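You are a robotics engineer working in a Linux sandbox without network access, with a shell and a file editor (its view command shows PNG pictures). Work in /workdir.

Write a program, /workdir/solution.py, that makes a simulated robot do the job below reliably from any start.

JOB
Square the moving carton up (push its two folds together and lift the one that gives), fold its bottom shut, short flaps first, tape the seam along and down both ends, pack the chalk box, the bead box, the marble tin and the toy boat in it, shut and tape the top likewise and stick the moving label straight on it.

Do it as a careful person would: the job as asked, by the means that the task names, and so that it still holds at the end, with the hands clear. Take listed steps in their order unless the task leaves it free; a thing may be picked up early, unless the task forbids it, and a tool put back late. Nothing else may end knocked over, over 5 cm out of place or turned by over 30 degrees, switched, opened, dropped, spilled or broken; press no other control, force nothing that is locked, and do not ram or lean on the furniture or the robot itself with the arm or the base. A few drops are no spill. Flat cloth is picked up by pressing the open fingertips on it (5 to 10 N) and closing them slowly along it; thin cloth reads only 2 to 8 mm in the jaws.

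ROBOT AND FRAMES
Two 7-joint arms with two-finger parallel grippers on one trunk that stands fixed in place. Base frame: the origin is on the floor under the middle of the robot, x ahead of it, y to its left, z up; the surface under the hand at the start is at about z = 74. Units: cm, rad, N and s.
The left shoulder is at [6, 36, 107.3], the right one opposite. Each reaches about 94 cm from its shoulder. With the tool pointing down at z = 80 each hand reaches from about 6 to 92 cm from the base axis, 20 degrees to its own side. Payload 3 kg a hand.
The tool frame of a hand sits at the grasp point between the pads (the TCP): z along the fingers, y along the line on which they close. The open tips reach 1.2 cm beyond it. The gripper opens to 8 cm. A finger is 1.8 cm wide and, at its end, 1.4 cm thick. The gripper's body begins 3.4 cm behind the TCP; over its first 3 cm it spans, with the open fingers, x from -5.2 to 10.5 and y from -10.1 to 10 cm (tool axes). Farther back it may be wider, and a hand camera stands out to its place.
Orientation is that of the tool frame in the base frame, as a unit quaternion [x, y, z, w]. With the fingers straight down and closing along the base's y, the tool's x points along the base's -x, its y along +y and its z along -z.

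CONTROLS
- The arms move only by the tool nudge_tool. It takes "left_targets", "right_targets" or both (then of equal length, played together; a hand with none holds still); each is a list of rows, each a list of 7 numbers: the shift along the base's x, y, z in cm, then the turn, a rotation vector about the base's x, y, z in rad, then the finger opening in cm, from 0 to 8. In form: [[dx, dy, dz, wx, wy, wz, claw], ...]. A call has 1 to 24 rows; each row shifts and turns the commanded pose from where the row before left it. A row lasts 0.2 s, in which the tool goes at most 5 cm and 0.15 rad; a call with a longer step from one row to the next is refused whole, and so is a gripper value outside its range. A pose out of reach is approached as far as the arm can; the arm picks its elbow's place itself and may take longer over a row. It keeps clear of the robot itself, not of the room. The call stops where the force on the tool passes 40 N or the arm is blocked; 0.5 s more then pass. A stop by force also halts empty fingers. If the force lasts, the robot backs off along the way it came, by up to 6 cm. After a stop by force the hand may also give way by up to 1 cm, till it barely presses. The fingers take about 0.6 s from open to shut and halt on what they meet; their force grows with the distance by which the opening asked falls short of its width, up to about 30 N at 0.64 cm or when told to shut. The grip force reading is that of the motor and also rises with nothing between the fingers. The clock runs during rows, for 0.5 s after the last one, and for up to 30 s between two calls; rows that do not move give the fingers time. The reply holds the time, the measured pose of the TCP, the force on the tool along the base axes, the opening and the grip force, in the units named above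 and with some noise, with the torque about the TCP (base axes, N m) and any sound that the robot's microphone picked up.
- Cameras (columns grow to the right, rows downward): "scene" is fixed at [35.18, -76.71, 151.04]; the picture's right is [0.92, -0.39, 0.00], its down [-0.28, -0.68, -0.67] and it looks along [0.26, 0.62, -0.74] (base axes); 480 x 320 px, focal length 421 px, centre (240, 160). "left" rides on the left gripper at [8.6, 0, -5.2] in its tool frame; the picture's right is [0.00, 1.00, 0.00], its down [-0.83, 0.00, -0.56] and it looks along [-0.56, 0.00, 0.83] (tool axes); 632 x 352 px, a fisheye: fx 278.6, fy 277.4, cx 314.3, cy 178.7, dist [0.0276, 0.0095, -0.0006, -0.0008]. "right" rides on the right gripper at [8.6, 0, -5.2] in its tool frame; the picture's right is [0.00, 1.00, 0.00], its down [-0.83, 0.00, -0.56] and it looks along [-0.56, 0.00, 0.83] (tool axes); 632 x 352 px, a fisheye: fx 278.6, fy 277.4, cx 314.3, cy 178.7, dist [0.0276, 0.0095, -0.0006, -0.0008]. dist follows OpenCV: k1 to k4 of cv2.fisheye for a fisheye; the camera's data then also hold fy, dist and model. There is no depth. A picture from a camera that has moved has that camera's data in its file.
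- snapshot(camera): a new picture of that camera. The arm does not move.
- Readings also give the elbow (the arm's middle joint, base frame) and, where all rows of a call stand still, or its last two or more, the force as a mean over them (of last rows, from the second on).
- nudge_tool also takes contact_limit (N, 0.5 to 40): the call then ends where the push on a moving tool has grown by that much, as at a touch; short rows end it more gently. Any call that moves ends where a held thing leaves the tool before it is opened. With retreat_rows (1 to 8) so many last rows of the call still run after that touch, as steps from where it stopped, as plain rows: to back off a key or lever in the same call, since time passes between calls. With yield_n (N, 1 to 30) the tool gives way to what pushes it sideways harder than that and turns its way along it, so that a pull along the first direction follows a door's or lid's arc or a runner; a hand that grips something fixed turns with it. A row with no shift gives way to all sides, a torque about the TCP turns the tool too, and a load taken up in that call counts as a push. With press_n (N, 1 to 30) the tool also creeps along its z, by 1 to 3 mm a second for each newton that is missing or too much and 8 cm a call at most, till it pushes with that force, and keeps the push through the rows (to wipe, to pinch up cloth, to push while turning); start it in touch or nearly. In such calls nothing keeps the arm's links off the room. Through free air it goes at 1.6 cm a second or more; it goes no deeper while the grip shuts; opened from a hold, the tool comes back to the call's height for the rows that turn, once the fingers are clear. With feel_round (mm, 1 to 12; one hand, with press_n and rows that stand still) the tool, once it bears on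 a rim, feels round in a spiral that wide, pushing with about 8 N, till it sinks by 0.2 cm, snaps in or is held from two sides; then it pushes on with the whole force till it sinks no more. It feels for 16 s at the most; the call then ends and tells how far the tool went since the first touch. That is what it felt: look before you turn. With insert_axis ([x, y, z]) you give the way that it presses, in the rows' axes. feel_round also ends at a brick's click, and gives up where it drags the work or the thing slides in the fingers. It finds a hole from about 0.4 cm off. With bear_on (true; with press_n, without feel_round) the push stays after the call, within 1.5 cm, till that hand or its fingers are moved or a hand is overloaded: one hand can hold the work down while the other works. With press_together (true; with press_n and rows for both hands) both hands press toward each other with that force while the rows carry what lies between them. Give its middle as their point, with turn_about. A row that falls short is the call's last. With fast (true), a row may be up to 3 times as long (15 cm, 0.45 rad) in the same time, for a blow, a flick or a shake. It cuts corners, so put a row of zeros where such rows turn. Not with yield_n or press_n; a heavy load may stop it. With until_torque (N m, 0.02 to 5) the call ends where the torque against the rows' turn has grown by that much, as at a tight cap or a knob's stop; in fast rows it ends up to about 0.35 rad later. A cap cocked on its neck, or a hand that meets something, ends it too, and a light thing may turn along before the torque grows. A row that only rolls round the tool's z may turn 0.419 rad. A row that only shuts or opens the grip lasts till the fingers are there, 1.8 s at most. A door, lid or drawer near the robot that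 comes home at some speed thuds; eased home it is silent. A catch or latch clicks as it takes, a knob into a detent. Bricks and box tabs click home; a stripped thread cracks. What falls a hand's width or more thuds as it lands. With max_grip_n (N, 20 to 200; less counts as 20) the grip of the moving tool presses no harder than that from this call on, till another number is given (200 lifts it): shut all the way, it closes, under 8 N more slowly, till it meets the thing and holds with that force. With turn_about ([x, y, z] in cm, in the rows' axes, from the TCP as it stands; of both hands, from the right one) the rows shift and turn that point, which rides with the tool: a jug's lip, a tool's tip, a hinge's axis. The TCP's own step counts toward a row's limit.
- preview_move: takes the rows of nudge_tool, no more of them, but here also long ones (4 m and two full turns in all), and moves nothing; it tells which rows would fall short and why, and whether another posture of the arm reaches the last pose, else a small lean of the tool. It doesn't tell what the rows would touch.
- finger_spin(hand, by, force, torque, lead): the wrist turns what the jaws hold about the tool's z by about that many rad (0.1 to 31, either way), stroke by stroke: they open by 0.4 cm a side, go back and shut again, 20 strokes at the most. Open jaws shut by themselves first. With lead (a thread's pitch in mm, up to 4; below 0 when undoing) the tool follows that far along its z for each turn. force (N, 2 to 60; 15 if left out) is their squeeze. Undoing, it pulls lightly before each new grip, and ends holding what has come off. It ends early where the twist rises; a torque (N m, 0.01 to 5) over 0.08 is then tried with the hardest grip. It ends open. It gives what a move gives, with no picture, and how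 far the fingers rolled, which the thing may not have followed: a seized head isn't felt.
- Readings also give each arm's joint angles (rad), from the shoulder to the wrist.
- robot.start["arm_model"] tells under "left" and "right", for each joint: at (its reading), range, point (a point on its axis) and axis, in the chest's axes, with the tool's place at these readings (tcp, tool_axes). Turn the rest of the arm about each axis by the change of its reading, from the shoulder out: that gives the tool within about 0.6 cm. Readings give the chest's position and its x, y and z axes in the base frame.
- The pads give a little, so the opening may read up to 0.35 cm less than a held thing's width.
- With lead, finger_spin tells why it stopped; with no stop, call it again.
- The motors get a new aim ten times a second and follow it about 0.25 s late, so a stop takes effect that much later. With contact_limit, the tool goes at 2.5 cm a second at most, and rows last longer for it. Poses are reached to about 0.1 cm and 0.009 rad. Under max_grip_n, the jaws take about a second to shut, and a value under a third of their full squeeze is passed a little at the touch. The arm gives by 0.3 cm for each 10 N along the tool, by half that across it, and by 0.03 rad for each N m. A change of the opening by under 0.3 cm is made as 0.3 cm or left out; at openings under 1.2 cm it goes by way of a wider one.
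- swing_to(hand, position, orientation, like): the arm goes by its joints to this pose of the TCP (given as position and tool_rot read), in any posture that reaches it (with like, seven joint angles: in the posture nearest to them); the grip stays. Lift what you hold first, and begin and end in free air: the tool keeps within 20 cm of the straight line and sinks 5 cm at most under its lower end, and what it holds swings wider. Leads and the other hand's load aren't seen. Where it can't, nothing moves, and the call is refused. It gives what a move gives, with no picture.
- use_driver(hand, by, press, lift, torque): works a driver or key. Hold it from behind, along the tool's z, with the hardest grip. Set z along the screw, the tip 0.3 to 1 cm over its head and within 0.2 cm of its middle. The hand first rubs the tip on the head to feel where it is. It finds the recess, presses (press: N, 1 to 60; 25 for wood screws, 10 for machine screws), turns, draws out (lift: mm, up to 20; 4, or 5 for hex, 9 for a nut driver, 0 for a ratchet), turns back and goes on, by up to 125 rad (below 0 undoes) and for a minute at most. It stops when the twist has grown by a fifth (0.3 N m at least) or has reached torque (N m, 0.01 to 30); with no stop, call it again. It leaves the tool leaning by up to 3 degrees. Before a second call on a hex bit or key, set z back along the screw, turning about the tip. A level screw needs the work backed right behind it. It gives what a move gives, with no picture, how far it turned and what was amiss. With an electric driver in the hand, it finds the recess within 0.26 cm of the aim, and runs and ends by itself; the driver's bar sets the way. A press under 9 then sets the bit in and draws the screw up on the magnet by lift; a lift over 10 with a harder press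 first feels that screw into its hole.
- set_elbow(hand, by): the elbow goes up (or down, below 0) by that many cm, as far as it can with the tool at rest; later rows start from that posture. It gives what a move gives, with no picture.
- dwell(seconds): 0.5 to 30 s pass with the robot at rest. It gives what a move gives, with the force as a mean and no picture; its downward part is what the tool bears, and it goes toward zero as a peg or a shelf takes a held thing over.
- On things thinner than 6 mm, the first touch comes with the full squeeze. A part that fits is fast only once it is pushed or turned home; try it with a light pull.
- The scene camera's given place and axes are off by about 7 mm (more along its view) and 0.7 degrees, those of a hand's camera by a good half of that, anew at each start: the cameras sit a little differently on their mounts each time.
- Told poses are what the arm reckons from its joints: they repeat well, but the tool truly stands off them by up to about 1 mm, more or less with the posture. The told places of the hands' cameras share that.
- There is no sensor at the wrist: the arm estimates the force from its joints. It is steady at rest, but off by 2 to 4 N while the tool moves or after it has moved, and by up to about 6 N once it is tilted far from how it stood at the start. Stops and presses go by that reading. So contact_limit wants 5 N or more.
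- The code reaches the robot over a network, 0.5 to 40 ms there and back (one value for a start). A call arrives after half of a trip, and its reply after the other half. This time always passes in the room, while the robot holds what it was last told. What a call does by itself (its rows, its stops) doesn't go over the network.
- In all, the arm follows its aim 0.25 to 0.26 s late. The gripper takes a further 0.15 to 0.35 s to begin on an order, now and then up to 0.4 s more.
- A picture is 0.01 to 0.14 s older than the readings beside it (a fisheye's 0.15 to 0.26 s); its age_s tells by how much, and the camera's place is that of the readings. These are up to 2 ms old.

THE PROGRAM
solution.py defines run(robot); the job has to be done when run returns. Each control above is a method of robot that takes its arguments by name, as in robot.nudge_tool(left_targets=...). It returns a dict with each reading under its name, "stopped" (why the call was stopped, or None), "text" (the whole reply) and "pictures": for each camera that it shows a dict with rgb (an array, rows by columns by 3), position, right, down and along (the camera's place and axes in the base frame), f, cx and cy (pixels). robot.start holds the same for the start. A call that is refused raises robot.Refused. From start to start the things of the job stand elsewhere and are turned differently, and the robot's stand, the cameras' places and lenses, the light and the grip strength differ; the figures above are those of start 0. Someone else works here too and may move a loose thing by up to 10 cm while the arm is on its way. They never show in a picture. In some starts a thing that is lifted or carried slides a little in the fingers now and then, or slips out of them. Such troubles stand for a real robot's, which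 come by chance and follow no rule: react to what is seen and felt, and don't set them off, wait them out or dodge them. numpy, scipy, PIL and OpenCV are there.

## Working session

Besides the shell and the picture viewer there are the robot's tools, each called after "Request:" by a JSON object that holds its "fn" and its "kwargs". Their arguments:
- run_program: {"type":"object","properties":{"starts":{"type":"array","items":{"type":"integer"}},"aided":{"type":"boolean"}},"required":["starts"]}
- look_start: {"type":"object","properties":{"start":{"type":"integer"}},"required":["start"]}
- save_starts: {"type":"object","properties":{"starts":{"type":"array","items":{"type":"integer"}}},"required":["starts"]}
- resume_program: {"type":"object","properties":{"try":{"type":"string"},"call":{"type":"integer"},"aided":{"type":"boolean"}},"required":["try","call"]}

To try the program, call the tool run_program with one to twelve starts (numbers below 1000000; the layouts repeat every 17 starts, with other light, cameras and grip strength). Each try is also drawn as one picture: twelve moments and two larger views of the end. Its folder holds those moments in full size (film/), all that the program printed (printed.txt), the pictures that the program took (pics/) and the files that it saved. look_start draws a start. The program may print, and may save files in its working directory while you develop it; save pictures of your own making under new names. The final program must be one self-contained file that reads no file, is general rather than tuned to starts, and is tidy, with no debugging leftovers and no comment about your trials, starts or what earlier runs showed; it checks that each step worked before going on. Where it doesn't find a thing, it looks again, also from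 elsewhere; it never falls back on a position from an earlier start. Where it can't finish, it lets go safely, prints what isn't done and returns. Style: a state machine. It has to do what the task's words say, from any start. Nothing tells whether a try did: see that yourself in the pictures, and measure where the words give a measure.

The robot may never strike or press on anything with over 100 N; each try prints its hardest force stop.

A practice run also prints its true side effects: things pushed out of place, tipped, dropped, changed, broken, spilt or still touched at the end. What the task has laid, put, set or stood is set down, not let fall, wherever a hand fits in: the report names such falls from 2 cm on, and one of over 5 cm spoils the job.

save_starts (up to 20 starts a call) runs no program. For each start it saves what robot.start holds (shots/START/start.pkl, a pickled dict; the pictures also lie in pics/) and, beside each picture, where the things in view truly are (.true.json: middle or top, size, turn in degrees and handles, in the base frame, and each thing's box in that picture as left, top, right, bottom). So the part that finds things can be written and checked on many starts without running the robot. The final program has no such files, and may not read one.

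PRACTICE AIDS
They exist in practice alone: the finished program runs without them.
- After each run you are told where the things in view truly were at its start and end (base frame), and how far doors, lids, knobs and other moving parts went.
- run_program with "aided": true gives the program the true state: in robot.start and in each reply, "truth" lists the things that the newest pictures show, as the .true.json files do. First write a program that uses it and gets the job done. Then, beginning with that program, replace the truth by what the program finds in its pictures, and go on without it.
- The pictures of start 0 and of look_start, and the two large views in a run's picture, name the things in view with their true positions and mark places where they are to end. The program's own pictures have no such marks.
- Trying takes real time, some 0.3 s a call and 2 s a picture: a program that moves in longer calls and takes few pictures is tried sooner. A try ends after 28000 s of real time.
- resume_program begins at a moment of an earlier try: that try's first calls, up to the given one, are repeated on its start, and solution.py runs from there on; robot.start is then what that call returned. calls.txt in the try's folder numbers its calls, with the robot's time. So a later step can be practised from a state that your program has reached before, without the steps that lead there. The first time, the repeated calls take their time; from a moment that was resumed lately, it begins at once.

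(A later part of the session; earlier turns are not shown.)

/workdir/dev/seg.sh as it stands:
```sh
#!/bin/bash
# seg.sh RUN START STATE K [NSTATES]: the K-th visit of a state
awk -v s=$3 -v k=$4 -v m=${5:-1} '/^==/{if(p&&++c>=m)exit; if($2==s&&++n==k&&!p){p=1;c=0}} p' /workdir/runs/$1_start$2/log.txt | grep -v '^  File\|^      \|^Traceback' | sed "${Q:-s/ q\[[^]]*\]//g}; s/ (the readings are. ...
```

Request:
{"fn": "run_program", "kwargs": {"starts": [55,56,57,58,59,60,61,69], "aided": true}}

```text
start 55: the program ran to its end; ended at 260 s after 243 calls; force stops 9, the hardest at 55 N; side effects: none; picture: runs/068_start55/film.png
truly, at the start (base frame, cm): moving carton middle [56.8, 9.7, 74.2], turned -86.0 degrees; chalk box middle [46.0, 53.0, 76.4], turned -101.0 degrees; moving carton inside top [52.3, 9.4, 81.8], turned -86.0 degrees; bead box middle [51.9, 31.0, 76.8], turned -101.0 degrees; marble tin middle [52.8, 41.2, 76.8], turned 172.0 degrees; toy boat middle [43.7, 37.6, 77.0], turned -102.0 degrees; moving label middle [66.0, -41.4, 82.6], turned -87.0 degrees; small yellow play board middle [54.4, 42.3, 74.5], turned 172.0 degrees; moving carton back bottom flap middle [49.1, -5.9, 75.1], turned to 0.0 degrees (shut 90.0, open 0.0); moving carton front bottom flap middle [47.9, 9.0, 74.2], turned to 0.0 degrees (shut 90.0, open 0.0); moving carton back wall middle [57.9, -5.2, 75.1], turned to 178.0 degrees (shut 90.0, open 0.0); moving carton left bottom flap middle [48.1, 12.6, 74.8], turned to 0.0 degrees (shut 90.0, open 0.0); moving carton left wall middle [56.5, 13.2, 74.8], turned to 2.0 degrees (shut 90.0, open 0.0); tennis ball middle [79.2, 51.7, 77.3], turned 96.0 degrees; red tape gun middle [58.0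, -25.5, 78.0], turned 3.0 degrees; moving carton back top flap middle [66.8, -4.6, 75.1], turned to 0.0 degrees (shut 90.0, open 0.0)
truly, at the end (base frame, cm): moving carton middle [50.3, -7.3, 86.6], turned -21.0 degrees; moving carton inside top [53.0, -0.2, 91.1], turned -21.0 degrees; bead box middle [51.9, 31.0, 76.8], turned -101.0 degrees; marble tin middle [52.8, 41.2, 76.8], turned 172.0 degrees; toy boat middle [43.7, 37.6, 77.0], turned -102.0 degrees; moving label middle [66.0, -41.4, 82.6], turned -87.0 degrees; moving carton back bottom flap middle [59.7, 6.7, 95.2], turned to -24.7 degrees (shut 90.0, open 0.0); moving carton front bottom flap middle [49.7, -8.8, 95.2], turned to -23.8 degrees (shut 90.0, open 0.0); moving carton right bottom flap middle [62.9, -3.6, 94.0], turned to 44.9 degrees (shut 90.0, open 0.0); moving carton left bottom flap middle [46.4, 1.4, 94.1], turned to 43.6 degrees (shut 90.0, open 0.0); moving carton back wall middle [59.1, 5.2, 86.6], turned to 104.7 degrees (shut 90.0, open 0.0); moving carton right wall middle [65.1, -5.1, 86.6], turned to 75.3 degrees (shut 90.0, open 0.0); moving carton left wall middle [44.3, 3.0, 86.6], turned to 75.3 degrees (shut 90.0, open 0.0); moving carton front top flap middle [50.3, -7.4, 77.8], turned to -0.9 degrees (shut 90.0, open 0.0); moving carton back top flap middle [59.1, 5.1, 77.8], turned to 1.1 degrees (shut 90.0, open 0.0); moving carton right top flap middle [65.2, -5.2, 78.2], turned to -1.1 degrees (shut 90.0, open 0.0)
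truly, parts that move: moving carton back bottom flap turns from 90 (shut) to 0 (open) degrees: 0 at the start, -30.3 to 0 on the way, -24.7 at the end; moving carton front bottom flap turns from 90 (shut) to 0 (open) degrees: 0 at the start, -30.2 to 0.1 on the way, -23.8 at the end; moving carton back wall turns from 90 (shut) to 0 (open) degrees: 178 at the start, 78.4 to 178 on the way, 104.7 at the end; moving carton left bottom flap turns from 90 (shut) to 0 (open) degrees: 0 at the start, 0 to 81.5 on the way, 43.6 at the end; moving carton left wall turns from 90 (shut) to 0 (open) degrees: 2 at the start, 2 to 101.6 on the way, 75.3 at the end; moving carton back top flap turns from 90 (shut) to 0 (open) degrees: 0 at the start, -0.2 to 1.5 on the way, 1.1 at the end; moving carton front top flap turns from 90 (shut) to 0 (open) degrees: 0 at the start, -1.7 to 1.4 on the way, -0.9 at the end; moving carton left top flap turns from 90 (shut) to 0 (open) degrees: 0 at the start, 0 to 0 on the way, -0 at the end
In fold_short: a move ended early (stopped in row 19 (left hand): the force on the tool passed its limit at 46 N (the readings are from after the stop); the commanded pose is now the measured one)
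In fold_long: a move ended early (stopped in row 5 (right hand): the force on the tool passed its limit at 49 N (the readings are from after the stop); the commanded pose is now the measured one)
In fold_long: a move ended early (stopped in row 5 (right hand): the force on the tool passed its limit at 55 N (the readings are from after the stop); the commanded pose is now the measured one)
In fold_short: a move ended early (stopped in row 16 (right hand): the force on the tool passed its limit at 45 N (the readings are from after the stop); the commanded pose is now the measured one)
In fold_short: a move ended early (stopped in row 17 (left hand): the force on the tool passed its limit at 49 N (the readings are from after the stop); the commanded pose is now the measured one)
In put_back: a place is out of the right arm's reach
In put_back: a place is out of the right arm's reach
In fold_short: a move ended early (stopped in row 17 (left hand): the force on the tool passed its limit at 47 N (the readings are from after the stop); the commanded pose is now the measured one)
In fold_long: a move ended early (stopped in row 5 (right hand): the force on the tool passed its limit at 52 N (the readings are from after the stop); the commanded pose is now the measured one)
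In fold_short: a move ended early (stopped in row 16 (right hand): the force on the tool passed its limit at 48 N (the readings are from after the stop); the commanded pose is now the measured one)
In fold_long: a move ended early (stopped in row 5 (right hand): the force on the tool passed its limit at 50 N (the readings are from after the stop); the commanded pose is now the measured one)
Not done: shutting and taping the bottom, packing the chalk box, packing the bead box, packing the marble tin, packing the toy boat, shutting and taping the top, sticking the label on

start 56: the program ran to its end; ended at 382 s after 307 calls; force stops 7, the hardest at 48 N; side effects: none; picture: runs/068_start56/film.png
truly, at the start (base frame, cm): moving carton middle [53.4, -5.2, 74.2], turned -92.0 degrees; chalk box middle [66.5, 39.9, 76.4], turned 172.0 degrees; moving carton inside top [48.9, -5.1, 81.8], turned -92.0 degrees; bead box middle [44.7, 33.2, 76.8], turned 172.0 degrees; marble tin middle [54.9, 32.6, 76.8], turned 85.0 degrees; toy boat middle [51.0, 41.6, 77.0], turned 171.0 degrees; moving label middle [63.4, -58.9, 82.6], turned -91.0 degrees; moving carton back wall middle [52.9, -20.2, 75.1], turned to 178.0 degrees (shut 90.0, open 0.0); moving carton back top flap middle [61.8, -20.5, 75.1], turned to 0.0 degrees (shut 90.0, open 0.0); moving carton right wall middle [52.8, -23.7, 74.4], turned to 2.0 degrees (shut 90.0, open 0.0); moving carton back bottom flap middle [44.0, -20.0, 75.1], turned to 0.0 degrees (shut 90.0, open 0.0); moving carton front top flap middle [62.2, -5.5, 74.2], turned to 0.0 degrees (shut 90.0, open 0.0); moving carton left wall middle [53.5, -1.7, 74.8], turned to 2.0 degrees (shut 90.0, open 0.0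); moving carton left top flap middle [62.0, -2.0, 74.8], turned to 0.0 degrees (shut 90.0, open 0.0); moving carton front bottom flap middle [44.5, -5.0, 74.2], turned to 0.0 degrees (shut 90.0, open 0.0); moving carton left bottom flap middle [45.0, -1.5, 74.8], turned to 0.0 degrees (shut 90.0, open 0.0)
truly, at the end (base frame, cm): moving carton middle [40.3, -23.4, 86.6], turned -37.0 degrees; chalk box middle [66.5, 39.9, 76.4], turned 172.0 degrees; moving carton inside top [45.0, -17.3, 91.1], turned -37.0 degrees; bead box middle [44.7, 33.2, 76.8], turned 172.0 degrees; marble tin middle [54.9, 32.6, 76.8], turned 85.0 degrees; toy boat middle [51.0, 41.6, 77.0], turned 171.0 degrees; moving label middle [63.4, -58.9, 82.6], turned -91.0 degrees; moving carton back bottom flap middle [53.3, -12.4, 95.1], turned to -25.4 degrees (shut 90.0, open 0.0); moving carton left bottom flap middle [39.4, -14.2, 93.4], turned to 56.0 degrees (shut 90.0, open 0.0); moving carton front bottom flap middle [39.6, -24.3, 95.3], turned to -17.7 degrees (shut 90.0, open 0.0); moving carton left wall middle [37.4, -11.7, 86.6], turned to 76.0 degrees (shut 90.0, open 0.0); moving carton back wall middle [52.3, -13.7, 86.6], turned to 104.0 degrees (shut 90.0, open 0.0); moving carton right bottom flap middle [53.2, -22.9, 93.5], turned to 54.9 degrees (shut 90.0, open 0.0); moving carton right wall middle [55.2, -25.4, 86.6], turned to 76.0 degrees (shut 90.0, open 0.0); moving carton left top flap middle [37.4, -11.7, 78.1], turned to -1.4 degrees (shut 90.0, open 0.0); moving carton back top flap middle [52.6, -13.3, 77.8], turned to -7.6 degrees (shut 90.0, open 0.0)
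truly, parts that move: moving carton back wall turns from 90 (shut) to 0 (open) degrees: 178 at the start, 79 to 178 on the way, 104 at the end; moving carton back top flap turns from 90 (shut) to 0 (open) degrees: 0 at the start, -20.3 to 0.7 on the way, -7.6 at the end; moving carton right wall turns from 90 (shut) to 0 (open) degrees: 2 at the start, 2 to 101 on the way, 76 at the end; moving carton back bottom flap turns from 90 (shut) to 0 (open) degrees: 0 at the start, -52.2 to 7.7 on the way, -25.4 at the end; moving carton front top flap turns from 90 (shut) to 0 (open) degrees: 0 at the start, 0 to 18.8 on the way, 18.8 at the end; moving carton left wall turns from 90 (shut) to 0 (open) degrees: 2 at the start, 2 to 101 on the way, 76 at the end; moving carton left top flap turns from 90 (shut) to 0 (open) degrees: 0 at the start, -1.7 to 1.5 on the way, -1.4 at the end; moving carton front bottom flap turns from 90 (shut) to 0 (open) degrees: 0 at the start, -34.6 to 0.3 on the way, -17.7 at the end
In fold_short: a move ended early (stopped in row 20 (right hand): the force on the tool passed its limit at 47 N (the readings are from after the stop); the commanded pose is now the measured one)
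In fold_short: a move ended early (stopped in row 18 (right hand): the force on the tool passed its limit at 40 N (the readings are from after the stop); the commanded pose is now the measured one)
In hold_shut: a move ended early (stopped in row 8 (left hand): the force on the tool passed its limit at 48 N (the readings are from after the stop); the commanded pose is now the measured one)
In fold_short: a move ended early (stopped in row 16 (left hand): the force on the tool passed its limit at 48 N (the readings are from after the stop); the commanded pose is now the measured one)
In fold_short: a move ended early (stopped in row 18 (right hand): the force on the tool passed its limit at 42 N (the readings are from after the stop); the commanded pose is now the measured one)
In put_back: the carton is not between the hands
In fold_long: a move ended early (stopped in row 3 (right hand): the force on the tool passed its limit at 42 N (the readings are from after the stop); the commanded pose is now the measured one)
In hold_shut: a move ended early (stopped in row 8 (left hand): the force on the tool passed its limit at 40 N (the readings are from after the stop); the commanded pose is now the measured one)
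In hold_shut: the flaps are not held shut
Not done: shutting and taping the bottom, packing the chalk box, packing the bead box, packing the marble tin, packing the toy boat, shutting and taping the top, sticking the label on

start 57: the program ran to its end; ended at 512 s after 408 calls; force stops 0; side effects: none; picture: runs/068_start57/film.png
truly, at the start (base frame, cm): moving carton middle [63.3, 2.5, 74.2], turned -69.0 degrees; chalk box middle [57.5, 22.3, 76.4], turned -3.0 degrees; moving carton inside top [59.1, 0.9, 81.8], turned -69.0 degrees; bead box middle [78.5, 31.0, 76.8], turned -3.0 degrees; marble tin middle [68.3, 30.6, 76.8], turned -90.0 degrees; toy boat middle [73.1, 22.0, 77.0], turned -4.0 degrees; moving label middle [74.2, -50.3, 82.6], turned -92.0 degrees; moving carton back bottom flap middle [60.5, -14.7, 75.1], turned to 0.0 degrees (shut 90.0, open 0.0); moving carton front bottom flap middle [55.0, -0.7, 74.2], turned to 0.0 degrees (shut 90.0, open 0.0); moving carton left bottom flap middle [54.1, 2.7, 74.8], turned to 0.0 degrees (shut 90.0, open 0.0); moving carton back wall middle [68.7, -11.5, 75.1], turned to 178.0 degrees (shut 90.0, open 0.0); moving carton left wall middle [62.0, 5.7, 74.8], turned to 2.0 degrees (shut 90.0, open 0.0); moving carton back top flap middle [77.0, -8.3, 75.1], turned to 0.0 degrees (shut 90.0, open 0.0); red tape gun middle [67.6, -33.7, 78.0], turned -2.0 degrees; moving carton front top flap middle [71.6, 5.7, 74.2], turned to 0.0 degrees (shut 90.0, open 0.0); moving carton left top flap middle [69.9, 8.8, 74.8], turned to 0.0 degrees (shut 90.0, open 0.0)
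truly, at the end (base frame, cm): moving carton middle [64.3, -3.2, 79.2], turned -59.0 degrees; chalk box middle [58.9, -7.2, 75.7], turned -147.0 degrees; moving carton inside top [57.7, -7.2, 74.8], turned -59.0 degrees; bead box middle [53.7, -1.6, 76.5], turned 31.0 degrees; marble tin middle [68.2, 30.8, 76.8], turned -90.0 degrees; toy boat middle [73.0, 22.2, 77.0], turned -4.0 degrees; moving label middle [74.2, -50.3, 82.6], turned -92.0 degrees; moving carton back top flap middle [48.5, -13.3, 86.1], turned to -64.0 degrees (shut 90.0, open 0.0); moving carton front top flap middle [67.3, -1.5, 86.0], turned to -62.8 degrees (shut 90.0, open 0.0); moving carton right top flap middle [65.5, -19.8, 85.9], turned to -60.0 degrees (shut 90.0, open 0.0); moving carton left top flap middle [50.3, 5.0, 85.7], turned to -62.1 degrees (shut 90.0, open 0.0); moving carton back wall middle [51.5, -11.6, 79.3], turned to 92.4 degrees (shut 90.0, open 0.0); moving carton right wall middle [63.6, -17.0, 79.3], turned to 87.6 degrees (shut 90.0, open 0.0); moving carton left wall middle [52.2, 2.2, 79.3], turned to 87.6 degrees (shut 90.0, open 0.0); red tape gun middle [67.4, -33.8, 78.0], turned -2.0 degrees; moving carton back bottom flap middle [54.7, -9.7, 74.2], turned to 89.7 degrees (shut 90.0, open 0.0)
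truly, parts that move: moving carton back bottom flap turns from 90 (shut) to 0 (open) degrees: 0 at the start, -28 to 90 on the way, 89.7 at the end; moving carton front bottom flap turns from 90 (shut) to 0 (open) degrees: 0 at the start, -27.9 to 89.7 on the way, 89.7 at the end; moving carton left bottom flap turns from 90 (shut) to 0 (open) degrees: 0 at the start, -0.9 to 97.2 on the way, 89.7 at the end; moving carton back wall turns from 90 (shut) to 0 (open) degrees: 178 at the start, 78 to 178 on the way, 92.4 at the end; moving carton left wall turns from 90 (shut) to 0 (open) degrees: 2 at the start, 2 to 102 on the way, 87.6 at the end; moving carton back top flap turns from 90 (shut) to 0 (open) degrees: 0 at the start, -125.6 to 3 on the way, -64 at the end; moving carton front top flap turns from 90 (shut) to 0 (open) degrees: 0 at the start, -123.2 to 2.7 on the way, -62.8 at the end; moving carton left top flap turns from 90 (shut) to 0 (open) degrees: 0 at the start, -121.9 to 0 on the way, -62.1 at the end
In take_toy: what was held has slipped out
In take_toy: the marble tin is not in view
In take_toy: the marble tin is not in view
In take_toy: the marble tin is not in view
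In take_toy: the marble tin is not in view
In take_toy: the marble tin is not in view
Not done: packing the marble tin, packing the toy boat, shutting and taping the top, sticking the label on

start 58: the program ran to its end; ended at 717 s after 566 calls; force stops 2, the hardest at 55 N; side effects: none; picture: runs/068_start58/film.png
truly, at the start (base frame, cm): moving carton middle [47.8, 3.0, 74.2], turned -80.0 degrees; chalk box middle [63.7, 28.8, 76.4], turned 96.0 degrees; moving carton inside top [43.4, 2.3, 81.8], turned -80.0 degrees; bead box middle [51.7, 48.1, 76.8], turned 96.0 degrees; marble tin middle [53.7, 38.1, 76.8], turned 9.0 degrees; toy boat middle [61.4, 44.2, 77.0], turned 95.0 degrees; moving label middle [59.0, -47.7, 82.6], turned -88.0 degrees; small yellow play board middle [52.6, 36.6, 74.5], turned 9.0 degrees; moving carton back wall middle [50.4, -11.7, 75.1], turned to 178.0 degrees (shut 90.0, open 0.0); moving carton back bottom flap middle [41.6, -13.3, 75.1], turned to 0.0 degrees (shut 90.0, open 0.0); moving carton left wall middle [47.2, 6.5, 74.8], turned to 2.0 degrees (shut 90.0, open 0.0); moving carton back top flap middle [59.1, -10.2, 75.1], turned to 0.0 degrees (shut 90.0, open 0.0); moving carton right wall middle [51.0, -15.2, 74.4], turned to 2.0 degrees (shut 90.0, open 0.0); moving carton front bottom flap middle [39.1, 1.5, 74.2], turned to 0.0 degrees (shut 90.0, open 0.0); moving carton left bottom flap middle [38.9, 5.0, 74.8], turned to 0.0 degrees (shut 90.0, open 0.0); moving carton front top flap middle [56.6, 4.5, 74.2], turned to 0.0 degrees (shut 90.0, open 0.0)
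truly, at the end (base frame, cm): moving carton middle [64.2, -2.8, 79.2], turned -59.0 degrees; chalk box middle [59.0, -6.7, 75.7], turned 32.0 degrees; moving carton inside top [57.6, -6.8, 74.8], turned -59.0 degrees; bead box middle [53.7, -1.2, 76.5], turned 33.0 degrees; marble tin middle [53.9, 38.9, 76.8], turned 8.0 degrees; toy boat middle [61.8, 44.8, 77.0], turned 94.0 degrees; moving label middle [59.0, -47.7, 82.6], turned -88.0 degrees; moving carton back top flap middle [48.5, -13.1, 86.0], turned to -64.8 degrees (shut 90.0, open 0.0); moving carton front top flap middle [67.1, -1.0, 86.1], turned to -61.9 degrees (shut 90.0, open 0.0); moving carton right top flap middle [65.5, -19.3, 85.8], turned to -60.8 degrees (shut 90.0, open 0.0); moving carton left top flap middle [50.1, 5.4, 85.7], turned to -62.8 degrees (shut 90.0, open 0.0); moving carton back wall middle [51.4, -11.3, 79.3], turned to 92.5 degrees (shut 90.0, open 0.0); moving carton right wall middle [63.6, -16.6, 79.3], turned to 87.5 degrees (shut 90.0, open 0.0); moving carton left wall middle [52.0, 2.5, 79.3], turned to 87.5 degrees (shut 90.0, open 0.0); moving carton back bottom flap middle [54.7, -9.3, 74.2], turned to 89.7 degrees (shut 90.0, open 0.0); moving carton right bottom flap middle [61.5, -13.4, 74.6], turned to 89.7 degrees (shut 90.0, open 0.0)
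truly, parts that move: moving carton back wall turns from 90 (shut) to 0 (open) degrees: 178 at the start, 74.8 to 178 on the way, 92.5 at the end; moving carton back bottom flap turns from 90 (shut) to 0 (open) degrees: 0 at the start, -28.3 to 90 on the way, 89.7 at the end; moving carton left wall turns from 90 (shut) to 0 (open) degrees: 2 at the start, 2 to 105.2 on the way, 87.5 at the end; moving carton back top flap turns from 90 (shut) to 0 (open) degrees: 0 at the start, -127.2 to 3.6 on the way, -64.8 at the end; moving carton right wall turns from 90 (shut) to 0 (open) degrees: 2 at the start, 2 to 105.2 on the way, 87.5 at the end; moving carton front bottom flap turns from 90 (shut) to 0 (open) degrees: 0 at the start, -27 to 89.7 on the way, 89.7 at the end; moving carton left bottom flap turns from 90 (shut) to 0 (open) degrees: 0 at the start, -1.2 to 96.3 on the way, 89.7 at the end; moving carton front top flap turns from 90 (shut) to 0 (open) degrees: 0 at the start, -121.7 to 2.7 on the way, -61.9 at the end
In survey: nothing brown is in view
In survey: nothing brown is in view
In survey: the views of the table disagree
In open_up: a move ended early (out of reach)
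In stand_up: there is no flap between the fingers
In place_flat: a move ended early (stopped in row 3 (right hand): the force on the tool passed its limit at 55 N (the readings are from after the stop); the commanded pose is now the measured one)
In place_flat: a move ended early (stopped in row 4 (right hand): the force on the tool passed its limit at 40 N (the readings are from after the stop); the commanded pose is now the measured one)
In take_toy: the marble tin is not in view
In take_toy: the marble tin is not in view
In take_toy: the marble tin is not in view
In take_toy: the marble tin is not in view
In take_toy: the marble tin is not in view
Not done: packing the marble tin, packing the toy boat, shutting and taping the top, sticking the label on

start 59: the program ran to its end; ended at 158 s after 141 calls; force stops 0; side effects: none; picture: runs/068_start59/film.png
truly, at the start (base frame, cm): moving carton middle [71.0, -7.5, 74.2], turned -90.0 degrees; chalk box middle [83.8, 19.6, 76.4], turned 84.0 degrees; moving carton inside top [66.5, -7.5, 81.8], turned -90.0 degrees; bead box middle [76.2, 41.0, 76.8], turned 84.0 degrees; marble tin middle [76.1, 30.8, 76.8], turned -3.0 degrees; toy boat middle [84.9, 35.1, 77.0], turned 83.0 degrees; moving label middle [79.0, -59.8, 82.6], turned -90.0 degrees; moving carton back wall middle [71.0, -22.5, 75.1], turned to 178.0 degrees (shut 90.0, open 0.0); moving carton back bottom flap middle [62.1, -22.5, 75.1], turned to 0.0 degrees (shut 90.0, open 0.0); moving carton right bottom flap middle [62.5, -26.0, 74.4], turned to -0.0 degrees (shut 90.0, open 0.0); moving carton back top flap middle [79.9, -22.5, 75.1], turned to 0.0 degrees (shut 90.0, open 0.0); moving carton front bottom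 flap middle [62.1, -7.5, 74.2], turned to 0.0 degrees (shut 90.0, open 0.0); moving carton left wall middle [71.0, -4.0, 74.8], turned to 2.0 degrees (shut 90.0, open 0.0); moving carton left bottom flap middle [62.5, -4.0, 74.8], turned to 0.0 degrees (shut 90.0, open 0.0); moving carton front top flap middle [79.9, -7.5, 74.2], turned to 0.0 degrees (shut 90.0, open 0.0); moving carton left top flap middle [79.5, -4.0, 74.8], turned to 0.0 degrees (shut 90.0, open 0.0)
truly, at the end (base frame, cm): moving carton middle [55.0, -15.1, 86.6], turned -63.0 degrees; chalk box middle [83.8, 19.6, 76.4], turned 84.0 degrees; moving carton inside top [61.9, -11.6, 91.1], turned -63.0 degrees; bead box middle [76.2, 41.0, 76.8], turned 84.0 degrees; marble tin middle [76.1, 30.8, 76.8], turned -3.0 degrees; toy boat middle [84.9, 35.1, 77.0], turned 83.0 degrees; moving label middle [79.0, -59.8, 82.6], turned -90.0 degrees; moving carton left bottom flap middle [58.3, -4.7, 93.4], turned to 57.6 degrees (shut 90.0, open 0.0); moving carton right bottom flap middle [65.7, -18.8, 93.4], turned to 56.5 degrees (shut 90.0, open 0.0); moving carton front bottom flap middle [53.6, -15.8, 95.2], turned to -24.0 degrees (shut 90.0, open 0.0); moving carton back bottom flap middle [70.3, -7.7, 95.2], turned to -24.4 degrees (shut 90.0, open 0.0); moving carton left wall middle [56.9, -1.8, 86.6], turned to 88.4 degrees (shut 90.0, open 0.0); moving carton right wall middle [67.0, -21.7, 86.6], turned to 88.4 degrees (shut 90.0, open 0.0); moving carton back wall middle [68.9, -8.4, 86.6], turned to 91.6 degrees (shut 90.0, open 0.0); moving carton left top flap middle [56.9, -1.8, 78.2], turned to -0.2 degrees (shut 90.0, open 0.0); moving carton right top flap middle [67.1, -21.8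, 78.2], turned to -1.0 degrees (shut 90.0, open 0.0)
truly, parts that move: moving carton back wall turns from 90 (shut) to 0 (open) degrees: 178 at the start, 84.1 to 178 on the way, 91.6 at the end; moving carton back bottom flap turns from 90 (shut) to 0 (open) degrees: 0 at the start, -28.2 to 0 on the way, -24.4 at the end; moving carton right bottom flap turns from 90 (shut) to 0 (open) degrees: -0 at the start, -1.4 to 96.6 on the way, 56.5 at the end; moving carton back top flap turns from 90 (shut) to 0 (open) degrees: 0 at the start, 0 to 1 on the way, 1 at the end; moving carton front bottom flap turns from 90 (shut) to 0 (open) degrees: 0 at the start, -28.5 to 0.3 on the way, -24 at the end; moving carton left wall turns from 90 (shut) to 0 (open) degrees: 2 at the start, 2 to 95.9 on the way, 88.4 at the end; moving carton left bottom flap turns from 90 (shut) to 0 (open) degrees: 0 at the start, 0 to 98.2 on the way, 57.6 at the end; moving carton front top flap turns from 90 (shut) to 0 (open) degrees: 0 at the start, -0.4 to 1.4 on the way, -0.3 at the end
In fold_long: a place is out of the left arm's reach
In fold_long: a place is out of the left arm's reach
In fold_long: a place is out of the left arm's reach
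In fold_long: a place is out of the left arm's reach
In fold_long: a place is out of the left arm's reach
Not done: shutting and taping the bottom, packing the chalk box, packing the bead box, packing the marble tin, packing the toy boat, shutting and taping the top, sticking the label on

start 60: the program ran to its end; ended at 503 s after 409 calls; force stops 0; side effects: none; picture: runs/068_start60/film.png
truly, at the start (base frame, cm): moving carton middle [51.9, -3.8, 74.2], turned -13.0 degrees; chalk box middle [47.4, 18.8, 76.4], turned -3.0 degrees; moving carton inside top [50.9, -8.1, 81.8], turned -13.0 degrees; bead box middle [68.4, 27.4, 76.8], turned -3.0 degrees; marble tin middle [58.2, 27.0, 76.8], turned -90.0 degrees; toy boat middle [63.0, 18.4, 77.0], turned -4.0 degrees; moving label middle [66.9, -53.0, 82.6], turned -90.0 degrees; small yellow play board middle [56.9, 28.4, 74.5], turned -90.0 degrees; red tape gun middle [59.6, -36.8, 78.0], turned 0.0 degrees; tennis ball middle [80.9, 42.9, 77.3], turned 94.0 degrees; moving carton front top flap middle [53.9, 4.9, 74.2], turned to 0.0 degrees (shut 90.0, open 0.0); moving carton left top flap middle [50.4, 5.3, 74.8], turned to 0.0 degrees (shut 90.0, open 0.0); moving carton back top flap middle [68.5, 1.5, 75.1], turned to 0.0 degrees (shut 90.0, open 0.0); moving carton back bottom flap middle [64.5, -15.8, 75.1], turned to 0.0 degrees (shut 90.0, open 0.0); small brown play board middle [59.9, -45.3, 74.5], turned -90.0 degrees; label feeder middle [69.5, -53.0, 78.8], turned -90.0 degrees
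truly, at the end (base frame, cm): moving carton middle [64.4, -7.7, 79.2], turned -62.0 degrees; chalk box middle [58.7, -11.5, 75.8], turned 30.0 degrees; moving carton inside top [57.6, -11.3, 75.0], turned -62.0 degrees; bead box middle [53.8, -5.6, 76.6], turned 29.0 degrees; marble tin middle [58.6, 27.7, 76.8], turned -92.0 degrees; toy boat middle [63.1, 18.9, 77.0], turned -6.0 degrees; moving label middle [66.9, -53.0, 82.6], turned -90.0 degrees; moving carton back top flap middle [48.3, -16.9, 86.4], turned to -65.6 degrees (shut 90.0, open 0.0); moving carton front top flap middle [67.7, -5.9, 85.8], turned to -65.4 degrees (shut 90.0, open 0.0); moving carton left top flap middle [51.0, 1.4, 85.8], turned to -64.7 degrees (shut 90.0, open 0.0); moving carton right top flap middle [64.9, -24.2, 85.9], turned to -62.4 degrees (shut 90.0, open 0.0); moving carton back wall middle [51.2, -15.4, 79.7], turned to 92.5 degrees (shut 90.0, open 0.0); moving carton left wall middle [52.6, -1.6, 79.5], turned to 87.5 degrees (shut 90.0, open 0.0); moving carton right wall middle [63.0, -21.4, 79.5], turned to 87.5 degrees (shut 90.0, open 0.0); red tape gun middle [59.6, -36.6, 78.0], turned 1.0 degrees; moving carton back bottom flap middle [54.4, -13.7, 74.4], turned to 88.4 degrees (shut 90.0, open 0.0)
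truly, parts that move: moving carton front top flap turns from 90 (shut) to 0 (open) degrees: 0 at the start, -128.1 to 3 on the way, -65.4 at the end; moving carton left top flap turns from 90 (shut) to 0 (open) degrees: 0 at the start, -126.4 to 0.4 on the way, -64.7 at the end; moving carton back top flap turns from 90 (shut) to 0 (open) degrees: 0 at the start, -128.8 to 3.9 on the way, -65.6 at the end; moving carton back bottom flap turns from 90 (shut) to 0 (open) degrees: 0 at the start, -27.2 to 88.5 on the way, 88.4 at the end; moving carton front bottom flap turns from 90 (shut) to 0 (open) degrees: 0 at the start, -28.1 to 88.9 on the way, 88.4 at the end; moving carton back wall turns from 90 (shut) to 0 (open) degrees: 178 at the start, 76.8 to 178 on the way, 92.5 at the end; moving carton left bottom flap turns from 90 (shut) to 0 (open) degrees: 0 at the start, -0.7 to 96.4 on the way, 89.6 at the end; moving carton left wall turns from 90 (shut) to 0 (open) degrees: 2 at the start, 2 to 103.2 on the way, 87.5 at the end
In take_toy: the bead box is no longer where it was
In take_toy: the marble tin is not in view
In take_toy: the marble tin is not in view
In take_toy: the marble tin is not in view
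In take_toy: the marble tin is not in view
In take_toy: the marble tin is not in view
Not done: packing the marble tin, packing the toy boat, shutting and taping the top, sticking the label on

start 61: the program ran to its end; ended at 504 s after 400 calls; force stops 0; side effects: none; picture: runs/068_start61/film.png
truly, at the start (base frame, cm): moving carton middle [66.1, 11.4, 74.2], turned -84.0 degrees; chalk box middle [54.6, 59.0, 76.4], turned -103.0 degrees; moving carton inside top [61.6, 10.9, 81.8], turned -84.0 degrees; bead box middle [59.3, 36.8, 76.8], turned -103.0 degrees; marble tin middle [60.8, 46.9, 76.8], turned 170.0 degrees; toy boat middle [51.5, 43.7, 77.0], turned -104.0 degrees; moving label middle [72.8, -40.4, 82.6], turned -86.0 degrees; moving carton back wall middle [67.7, -3.6, 75.1], turned to 178.0 degrees (shut 90.0, open 0.0); moving carton back bottom flap middle [58.8, -4.5, 75.1], turned to 0.0 degrees (shut 90.0, open 0.0); moving carton back top flap middle [76.5, -2.6, 75.1], turned to 0.0 degrees (shut 90.0, open 0.0); moving carton left wall middle [65.7, 14.8, 74.8], turned to 2.0 degrees (shut 90.0, open 0.0); moving carton front bottom flap middle [57.2, 10.4, 74.2], turned to 0.0 degrees (shut 90.0, open 0.0); moving carton front top flap middle [74.9, 12.3, 74.2], turned to 0.0 degrees (shut 90.0, open 0.0); moving carton left bottom flap middle [57.3, 14.0, 74.8], turned to 0.0 degrees (shut 90.0, open 0.0); moving carton left top flap middle [74.2, 15.7, 74.8], turned to 0.0 degrees (shut 90.0, open 0.0); red tape gun middle [64.5, -24.6, 78.0], turned 4.0 degrees
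truly, at the end (base frame, cm): moving carton middle [63.9, 3.7, 79.2], turned -54.0 degrees; chalk box middle [58.5, -0.9, 75.8], turned -142.0 degrees; moving carton inside top [57.6, -0.8, 75.0], turned -54.0 degrees; bead box middle [53.5, 4.7, 76.6], turned -141.0 degrees; marble tin middle [60.8, 46.9, 76.8], turned 170.0 degrees; toy boat middle [51.5, 43.7, 77.0], turned -104.0 degrees; moving label middle [72.8, -40.4, 82.6], turned -86.0 degrees; moving carton back top flap middle [49.2, -7.7, 86.4], turned to -65.7 degrees (shut 90.0, open 0.0); moving carton front top flap middle [66.8, 5.9, 85.9], turned to -63.1 degrees (shut 90.0, open 0.0); moving carton left top flap middle [49.3, 10.8, 85.8], turned to -63.9 degrees (shut 90.0, open 0.0); moving carton right top flap middle [66.7, -12.6, 85.9], turned to -62.2 degrees (shut 90.0, open 0.0); moving carton back wall middle [51.8, -5.7, 79.6], turned to 92.2 degrees (shut 90.0, open 0.0); moving carton left wall middle [51.3, 8.0, 79.4], turned to 87.8 degrees (shut 90.0, open 0.0); moving carton right wall middle [64.5, -10.0, 79.4], turned to 87.8 degrees (shut 90.0, open 0.0); red tape gun middle [64.4, -24.9, 78.0], turned 4.0 degrees; moving carton back bottom flap middle [54.8, -3.6, 74.4], turned to 88.5 degrees (shut 90.0, open 0.0)
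truly, parts that move: moving carton back wall turns from 90 (shut) to 0 (open) degrees: 178 at the start, 77.9 to 178 on the way, 92.2 at the end; moving carton back bottom flap turns from 90 (shut) to 0 (open) degrees: 0 at the start, -29.4 to 88.8 on the way, 88.5 at the end; moving carton back top flap turns from 90 (shut) to 0 (open) degrees: 0 at the start, -128.9 to 3.6 on the way, -65.7 at the end; moving carton left wall turns from 90 (shut) to 0 (open) degrees: 2 at the start, 2 to 102.1 on the way, 87.8 at the end; moving carton front bottom flap turns from 90 (shut) to 0 (open) degrees: 0 at the start, -26.3 to 88.6 on the way, 88.5 at the end; moving carton front top flap turns from 90 (shut) to 0 (open) degrees: 0 at the start, -124.5 to 3.1 on the way, -63.1 at the end; moving carton left bottom flap turns from 90 (shut) to 0 (open) degrees: 0 at the start, -1.2 to 96.5 on the way, 89.6 at the end; moving carton left top flap turns from 90 (shut) to 0 (open) degrees: 0 at the start, -125.1 to 0 on the way, -63.9 at the end
In take_toy: the marble tin is not in view
In take_toy: the marble tin is not in view
In take_toy: the marble tin is not in view
In take_toy: the marble tin is not in view
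In take_toy: the marble tin is not in view
Not done: packing the marble tin, packing the toy boat, shutting and taping the top, sticking the label on

start 69: the program ran to its end; ended at 229 s after 207 calls; force stops 0; side effects: none; picture: runs/068_start69/film.png
truly, at the start (base frame, cm): moving carton middle [67.8, -7.0, 74.2], turned -84.0 degrees; chalk box middle [78.0, 14.8, 76.4], turned 77.0 degrees; moving carton inside top [63.4, -7.5, 81.8], turned -84.0 degrees; bead box middle [72.9, 36.9, 76.8], turned 77.0 degrees; marble tin middle [71.6, 26.8, 76.8], turned -10.0 degrees; toy boat middle [80.9, 30.1, 77.0], turned 76.0 degrees; moving label middle [80.7, -57.9, 82.6], turned -90.0 degrees; moving carton back bottom flap middle [60.5, -22.9, 75.1], turned to 0.0 degrees (shut 90.0, open 0.0); moving carton front bottom flap middle [59.0, -8.0, 74.2], turned to 0.0 degrees (shut 90.0, open 0.0); moving carton back wall middle [69.4, -22.0, 75.1], turned to 178.0 degrees (shut 90.0, open 0.0); small yellow play board middle [70.0, 25.8, 74.5], turned -10.0 degrees; moving carton left bottom flap middle [59.0, -4.4, 74.8], turned to 0.0 degrees (shut 90.0, open 0.0); moving carton left wall middle [67.5, -3.6, 74.8], turned to 2.0 degrees (shut 90.0, open 0.0); moving carton back top flap middle [78.2, -21.0, 75.1], turned to 0.0 degrees (shut 90.0, open 0.0); moving carton front top flap middle [76.7, -6.1, 74.2], turned to 0.0 degrees (shut 90.0, open 0.0); red tape gun middle [73.6, -41.6, 78.0], turned 0.0 degrees
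truly, at the end (base frame, cm): moving carton middle [57.6, -15.0, 86.6], turned -55.0 degrees; chalk box middle [78.1, 15.0, 76.4], turned 78.0 degrees; moving carton inside top [63.8, -10.6, 91.1], turned -55.0 degrees; bead box middle [72.9, 37.1, 76.8], turned 78.0 degrees; marble tin middle [71.6, 27.0, 76.8], turned -9.0 degrees; toy boat middle [80.9, 30.3, 77.0], turned 77.0 degrees; moving label middle [80.7, -57.9, 82.6], turned -90.0 degrees; moving carton left bottom flap middle [59.4, -6.0, 93.5], turned to 55.4 degrees (shut 90.0, open 0.0); moving carton right bottom flap middle [70.0, -18.5, 93.6], turned to 54.1 degrees (shut 90.0, open 0.0); moving carton front bottom flap middle [56.5, -15.8, 95.3], turned to -19.6 degrees (shut 90.0, open 0.0); moving carton back bottom flap middle [72.7, -8.7, 95.4], turned to -16.6 degrees (shut 90.0, open 0.0); moving carton left wall middle [58.3, -3.1, 86.6], turned to 75.8 degrees (shut 90.0, open 0.0); moving carton right wall middle [71.2, -21.3, 86.6], turned to 75.8 degrees (shut 90.0, open 0.0); moving carton back wall middle [71.8, -9.4, 86.6], turned to 104.2 degrees (shut 90.0, open 0.0); moving carton left top flap middle [58.3, -3.1, 78.2], turned to 0.0 degrees (shut 90.0, open 0.0); moving carton right top flap middle [71.1, -21.4, 78.2], turned to -0.0 degrees (shut 90.0, open 0.0)
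truly, parts that move: moving carton back bottom flap turns from 90 (shut) to 0 (open) degrees: 0 at the start, -37.1 to 0 on the way, -16.6 at the end; moving carton front bottom flap turns from 90 (shut) to 0 (open) degrees: 0 at the start, -44.3 to 0.1 on the way, -19.6 at the end; moving carton back wall turns from 90 (shut) to 0 (open) degrees: 178 at the start, 77.5 to 178 on the way, 104.2 at the end; moving carton left bottom flap turns from 90 (shut) to 0 (open) degrees: 0 at the start, -1.5 to 96.5 on the way, 55.4 at the end; moving carton left wall turns from 90 (shut) to 0 (open) degrees: 2 at the start, 2 to 102.5 on the way, 75.8 at the end; moving carton back top flap turns from 90 (shut) to 0 (open) degrees: 0 at the start, -0.2 to 0.3 on the way, 0.3 at the end; moving carton front top flap turns from 90 (shut) to 0 (open) degrees: 0 at the start, 0 to 1.1 on the way, 0.3 at the end; moving carton left top flap turns from 90 (shut) to 0 (open) degrees: 0 at the start, 0 to 0 on the way, 0 at the end
In put_back: the carton is not between the hands
In put_back: a place is out of the right arm's reach
In fold_long: a place is out of the left arm's reach
In fold_long: a place is out of the left arm's reach
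In fold_long: a place is out of the left arm's reach
In fold_long: a place is out of the left arm's reach
In fold_long: a place is out of the left arm's reach
Not done: shutting and taping the bottom, packing the chalk box, packing the bead box, packing the marble tin, packing the toy boat, shutting and taping the top, sticking the label on
```

```bash
cd /workdir; for s in 55 56 69 57; do echo "-- $s"; dev/seg.sh 068 $s square 1 4 | grep -v '^#.* sw ' | grep '  A\|^==\|^!!\|fit\|o0.0 .*o0.0' | cut -c1-150 | sed 's/^#[0-9]* [0-9]*s//' | head -19; done
```

```text
-- 55
== square 89 119s
   fit [57.1 -2.8 131.2 52.7 8.9 -3.4 1.3 -3.6] 0.76
   A bw=128 lw=52 rw=52 ([50.0, -3.2, 86.6], -52.0, 90) [56.0, 1.6, 91.1]
== check_open 103 144s
   fit [58.0 -2.1 128.5 81.4 -19.9 -0.8 -20.8 1.7] 0.80
   fit [58.0 -2.1 128.5 81.3 -19.9 -0.9 -20.8 1.9] 0.80
   A bbf=-21 bw=97 fbf=-20 lw=83 rw=83 ([51.6, -6.1, 86.6], -51.0, 90) [57.5, -1.3, 91.1]
== fold_short 108 145s
 L[48.7 9.4 106.1] F[-1.1 -0.7 0.8] o0.0 R[67.2 -13.6 106.1] F[1.3 -0.8 1.1] o0.0 
 L[48.7 9.4 102.0] F[-0.5 -0.2 0.2] o0.0 R[67.2 -13.7 102.1] F[0.4 -1.3 -0.4] o0.0 
   fit [58.1 -2.2 129.1 81.7 -18.1 -0.9 -17.2 1.9] 0.82
   A bbf=-21 bw=97 fbf=-20 lw=83 rw=83 ([51.6, -6.1, 86.6], -51.0, 90) [57.5, -1.3, 91.1]
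!! In fold_short: a move ended early (stopped in row 19 (left hand): the force on the tool passed its limit at 46 N
== check_open 117 156s
   fit [58.0 -2.4 132.6 84.1 -24.9 -4.1 -24.8 -1.6] 0.58
   fit [58.0 -2.4 133.0 84.6 -25.3 47.1 -26.1 61.7] 0.78
   A bbf=-25 bw=96 fbf=-24 lbf=44 lw=84 rbf=45 rw=84 ([51.8, -6.8, 86.6], -48.0, 90) [57.5, -1.7, 91.1]
-- 56
== square 86 114s
   fit [57.1 -9.9 125.7 54.3 10.2 -4.7 5.9 -3.7] 0.71
   A bw=128 lw=52 rw=52 ([50.0, -9.6, 86.7], -58.0, 90) [56.4, -5.6, 91.2]
== check_open 100 140s
   fit [58.0 -9.4 122.3 82.0 -19.4 7.2 -19.9 5.3] 0.93
   fit [58.0 -9.4 122.2 82.0 -19.3 -3.4 -20.1 5.5] 0.92
   A bbf=-21 bw=98 fbf=-20 lw=82 rw=82 ([51.1, -12.5, 86.6], -58.0, 90) [57.6, -8.4, 91.1]
== fold_short 105 141s
 L[49.9 3.4 106.0] F[-0.6 -0.9 1.7] o0.0 R[66.0 -22.1 106.0] F[-1.7 -0.4 -2.3] o0.0 
 L[49.9 3.4 102.0] F[-1.5 -0.8 2.3] o0.0 R[65.9 -22.1 102.0] F[-2.5 -0.7 -0.5] o0.0 
   fit [57.9 -9.4 123.1 82.0 -19.8 -3.4 -18.9 5.5] 0.96
   A bbf=-21 bw=98 fbf=-20 lw=82 rw=82 ([51.1, -12.5, 86.6], -58.0, 90) [57.6, -8.4, 91.1]
!! In fold_short: a move ended early (stopped in row 20 (right hand): the force on the tool passed its limit at 47 N
== check_open 114 152s
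   fit [57.8 -9.6 122.1 83.1 -23.6 -12.8 -23.5 7.0] 0.72
   fit [57.8 -9.6 122.1 83.1 -23.7 47.5 -23.5 -0.9] 0.85
   A bbf=-24 bw=96 fbf=-24 lbf=44 lw=84 rbf=44 rw=84 ([50.9, -12.8, 86.6], -59.0, 90) [57.4, -8.8, 91.1]
-- 69
== square 77 102s
   fit [62.9 -18.3 114.0 51.7 10.6 -4.6 2.1 -4.9] 0.68
   A bw=129 lw=51 rw=51 ([56.3, -16.5, 86.7], -69.0, 90) [63.4, -13.7, 91.1]
== check_open 91 125s
   fit [63.3 -13.0 113.3 79.2 -15.4 6.6 -13.2 -1.9] 0.88
   fit [63.3 -13.0 113.3 79.2 -15.5 6.6 -13.2 -1.9] 0.89
   A bbf=-14 bw=100 fbf=-16 lw=80 rw=80 ([55.8, -14.5, 86.6], -67.0, 90) [62.8, -11.4, 91.1]
== square 100 133s
   fit [63.3 -12.8 113.5 81.0 -15.0 4.6 -12.5 -1.1] 0.88
   A bbf=-14 bw=100 fbf=-16 lw=80 rw=80 ([55.8, -14.5, 86.6], -67.0, 90) [62.8, -11.4, 91.1]
== check_open 120 158s
   fit [62.5 -12.7 111.1 84.3 -19.1 5.0 -15.4 -2.8] 0.88
   fit [62.5 -12.7 111.2 84.3 -19.0 5.0 -15.2 -2.8] 0.88
   A bbf=-16 bw=96 fbf=-20 lw=84 rw=84 ([55.0, -14.5, 86.6], -69.0, 90) [62.2, -11.7, 91.1]
-- 57
== square 83 113s
   fit [57.6 -8.9 122.8 52.9 10.2 -2.8 -0.1 -0.8] 0.66
   A bw=127 lw=53 rw=53 ([50.1, -8.7, 86.7], -56.0, 90) [56.5, -4.4, 91.1]
== check_open 97 139s
   fit [58.0 -7.3 123.6 88.7 -19.9 3.7 -20.3 -3.4] 0.91
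   fit [58.0 -7.3 123.6 88.7 -20.0 -4.4 -20.3 -3.2] 0.88
   A bbf=-20 bw=91 fbf=-20 lw=89 rw=89 ([51.5, -11.4, 86.6], -56.0, 90) [57.9, -7.2, 91.1]
== fold_short 102 140s
 L[49.5 5.2 106.0] F[-0.4 -1.4 0.2] o0.0 R[66.5 -19.9 106.0] F[0.4 -0.6 -0.4] o0.0 
 L[49.6 5.2 101.9] F[-0.2 -0.4 -0.9] o0.0 R[66.4 -19.9 101.9] F[1.1 -0.5 -1.0] o0.0 
   fit [58.0 -7.3 123.6 89.1 -20.3 -4.4 -19.6 -3.2] 0.96
   A bbf=-20 bw=91 fbf=-20 lw=89 rw=89 ([51.5, -11.4, 86.6], -56.0, 90) [57.9, -7.2, 91.1]
 L[54.3 -1.8 92.3] F[0.3 2.3 2.3] o0.0 R[61.7 -12.8 92.3] F[0.5 -3.1 2.7] o0.0 
 L[54.2 -1.8 95.1] F[-1.5 0.0 0.2] o0.0 R[61.7 -12.8 95.0] F[1.2 -0.2 -0.7] o0.0 
 L[51.5 2.4 104.9] F[-0.1 -0.8 -0.8] o0.0 R[64.5 -17.0 105.0] F[0.3 -1.5 -0.6] o0.0 
== check_open 111 151s
   fit [58.0 -7.3 123.8 88.1 -24.1 63.9 -24.4 63.6] 0.94
   fit [58.0 -7.3 123.8 88.1 -24.2 63.2 -24.4 64.1] 0.94
   A bbf=-24 bw=92 fbf=-24 lbf=57 lw=88 rbf=57 rw=88 ([51.5, -11.4, 86.6], -56.0, 90) [57.9, -7.2, 91.1]
```

```bash
cd /workdir && grep -n 'PINCH' src/a_geom.py; for d in runs/0{59,61,66,68}_start*; do awk -v d=${d:5:3}_${d: -2} '/^==/{if(s=="square")q=1; s=$2} s=="square"&&/^   A/&&!f{f=1; match($0,/ lw=[0-9]*/); a=substr($0,RSTART+4,RLENGTH-4)} s=="square"&&/^   fit/&&!f{b=$5} q&&/^   A/{match($0,/ lw=[0-9]*/); printf "%s: %s(%s)>%s; ",d,a,b,substr($0,RSTART+4,RLENGTH-4); exit}' $d/log.txt; done; echo; for s in 55 57; do dev/seg.sh 068 $s square 1 1 | cut -d' ' -f3- | tail -7; done; dev/seg.sh 061 45 square 1 1 | cut -d' ' -f3- | tail -8; grep -n 'def square' -A32 tmp/src_061/p_job.py | grep -n 'steps\|box('
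```

```text
24:PINCH = 8.0                             # where a long flap is held, from its middle
059_36: 55(55.0)>86; 059_39: 53(53.5)>86; 061_43: 54(54.0)>90; 061_44: 51(50.3)>90; 061_45: 55(55.0)>88; 061_46: 53(53.7)>88; 061_47: 50(49.5)>88; 061_48: 46(45.4)>88; 061_49: 54(54.6)>86; 061_50: 53(52.5)>88; 066_51: 52(52.6)>90; 066_52: 47(46.8)>84; 066_53: 54(54.6)>88; 066_54: 52(53.3)>85; 068_55: 52(52.7)>83; 068_56: 52(54.3)>82; 068_57: 53(52.9)>89; 068_58: 54(55.1)>89; 068_59: 49(48.6)>89; 068_60: 54(53.6)>89; 068_61: 53(52.3)>90; 068_69: 51(51.7)>80; 
 A bw=128 lw=52 rw=52 ([50.0, -3.2, 86.6], -52.0, 90) [56.0, 1.6, 91.1]
R[54.8 -9.5 97.4] F[2.1 -0.7 0.7] o5.0 
R[54.8 -9.5 97.4] F[3.0 -0.1 0.0] o0.4 
L[59.6 8.5 97.9] F[-3.9 3.8 11.7] o0.3 R[56.9 -12.7 97.5] F[0.9 -2.3 -0.1] o0.3 
L[61.3 9.6 97.4] F[2.0 -0.7 6.5] o0.3 R[55.3 -13.9 97.1] F[-0.3 -1.2 0.9] o0.3 
L[61.4 9.6 97.5] F[-0.2 1.0 -1.4] o5.0 R[55.3 -13.9 97.1] F[-0.5 -0.1 -1.3] o5.0 
L[50.5 7.9 107.6] F[-1.1 1.0 0.8] o8.0 R[65.3 -11.0 107.7] F[0.4 -0.3 -0.1] o8.0 
 A bw=127 lw=53 rw=53 ([50.1, -8.7, 86.7], -56.0, 90) [56.5, -4.4, 91.1]
R[54.4 -15.0 97.3] F[-0.2 -0.9 -0.6] o5.0 
R[54.3 -15.1 97.4] F[0.1 -0.7 -0.8] o0.3 
L[60.1 3.3 97.7] F[-1.9 2.5 7.9] o0.3 R[56.0 -18.2 97.4] F[-0.6 -1.3 0.6] o0.3 
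L[61.5 4.8 97.2] F[2.1 1.0 5.6] o0.3 R[54.0 -18.9 97.1] F[-2.0 -1.7 2.5] o0.3 
L[61.5 4.8 97.2] F[1.6 0.9 0.3] o5.0 R[54.1 -18.9 97.1] F[-1.3 -1.0 0.6] o5.0 
L[51.1 2.9 107.6] F[-0.4 0.8 0.3] o8.0 R[64.4 -17.0 107.7] F[0.7 -0.7 -0.3] o8.0 
 fit [57.3 -11.6 120.4 55.0 1.1 -3.1 0.2 19.8] 0.75
 A bw=125 lw=55 rw=55 ([49.6, -11.3, 86.6], -59.0, 90) [56.2, -7.4, 91.1]
R[53.7 -18.0 97.4] F[-0.7 -1.6 1.3] o5.0 
R[53.7 -18.0 97.4] F[-1.3 -1.3 1.5] o0.3 
L[60.9 -0.2 97.5] F[-2.5 1.0 5.1] o0.3 R[55.5 -21.3 97.4] F[0.1 -1.7 1.0] o0.3 
L[63.0 1.1 97.0] F[-0.6 1.8 5.9] o0.3 R[53.4 -22.6 96.9] F[0.6 -1.3 4.1] o0.3 
L[63.0 1.1 97.0] F[0.4 1.0 1.0] o5.0 R[53.4 -22.6 96.9] F[1.6 -2.1 1.3] o5.0 
L[51.4 0.8 105.7] F[-0.5 0.4 0.1] o0.0 R[64.7 -21.7 105.7] F[0.2 -1.0 1.2] o0.0 
7:213-            crease = box(side * (hold[hand] - 7.5 * cos(shear)), -side * 7.675 * sin(shear), self.rim - 0.1)
16:222-        box, shear = self.eyes.box([RIGHT], work, True, self.shear + 5, (0, 0, 0, 0))
21:227-        arms.move(both([(s,) for s in [*steps(shear, 136, 8), 136, 136, *steps(136, 90, 8)]]), step=2)
25:231-        arms.move({hand: [withdrawn(arms.aim[hand], 5), self.over_box(hand)] for hand in HANDS}, strict=False)
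32:238-        self.see_box(HANDS, (long, short, long, short))
```

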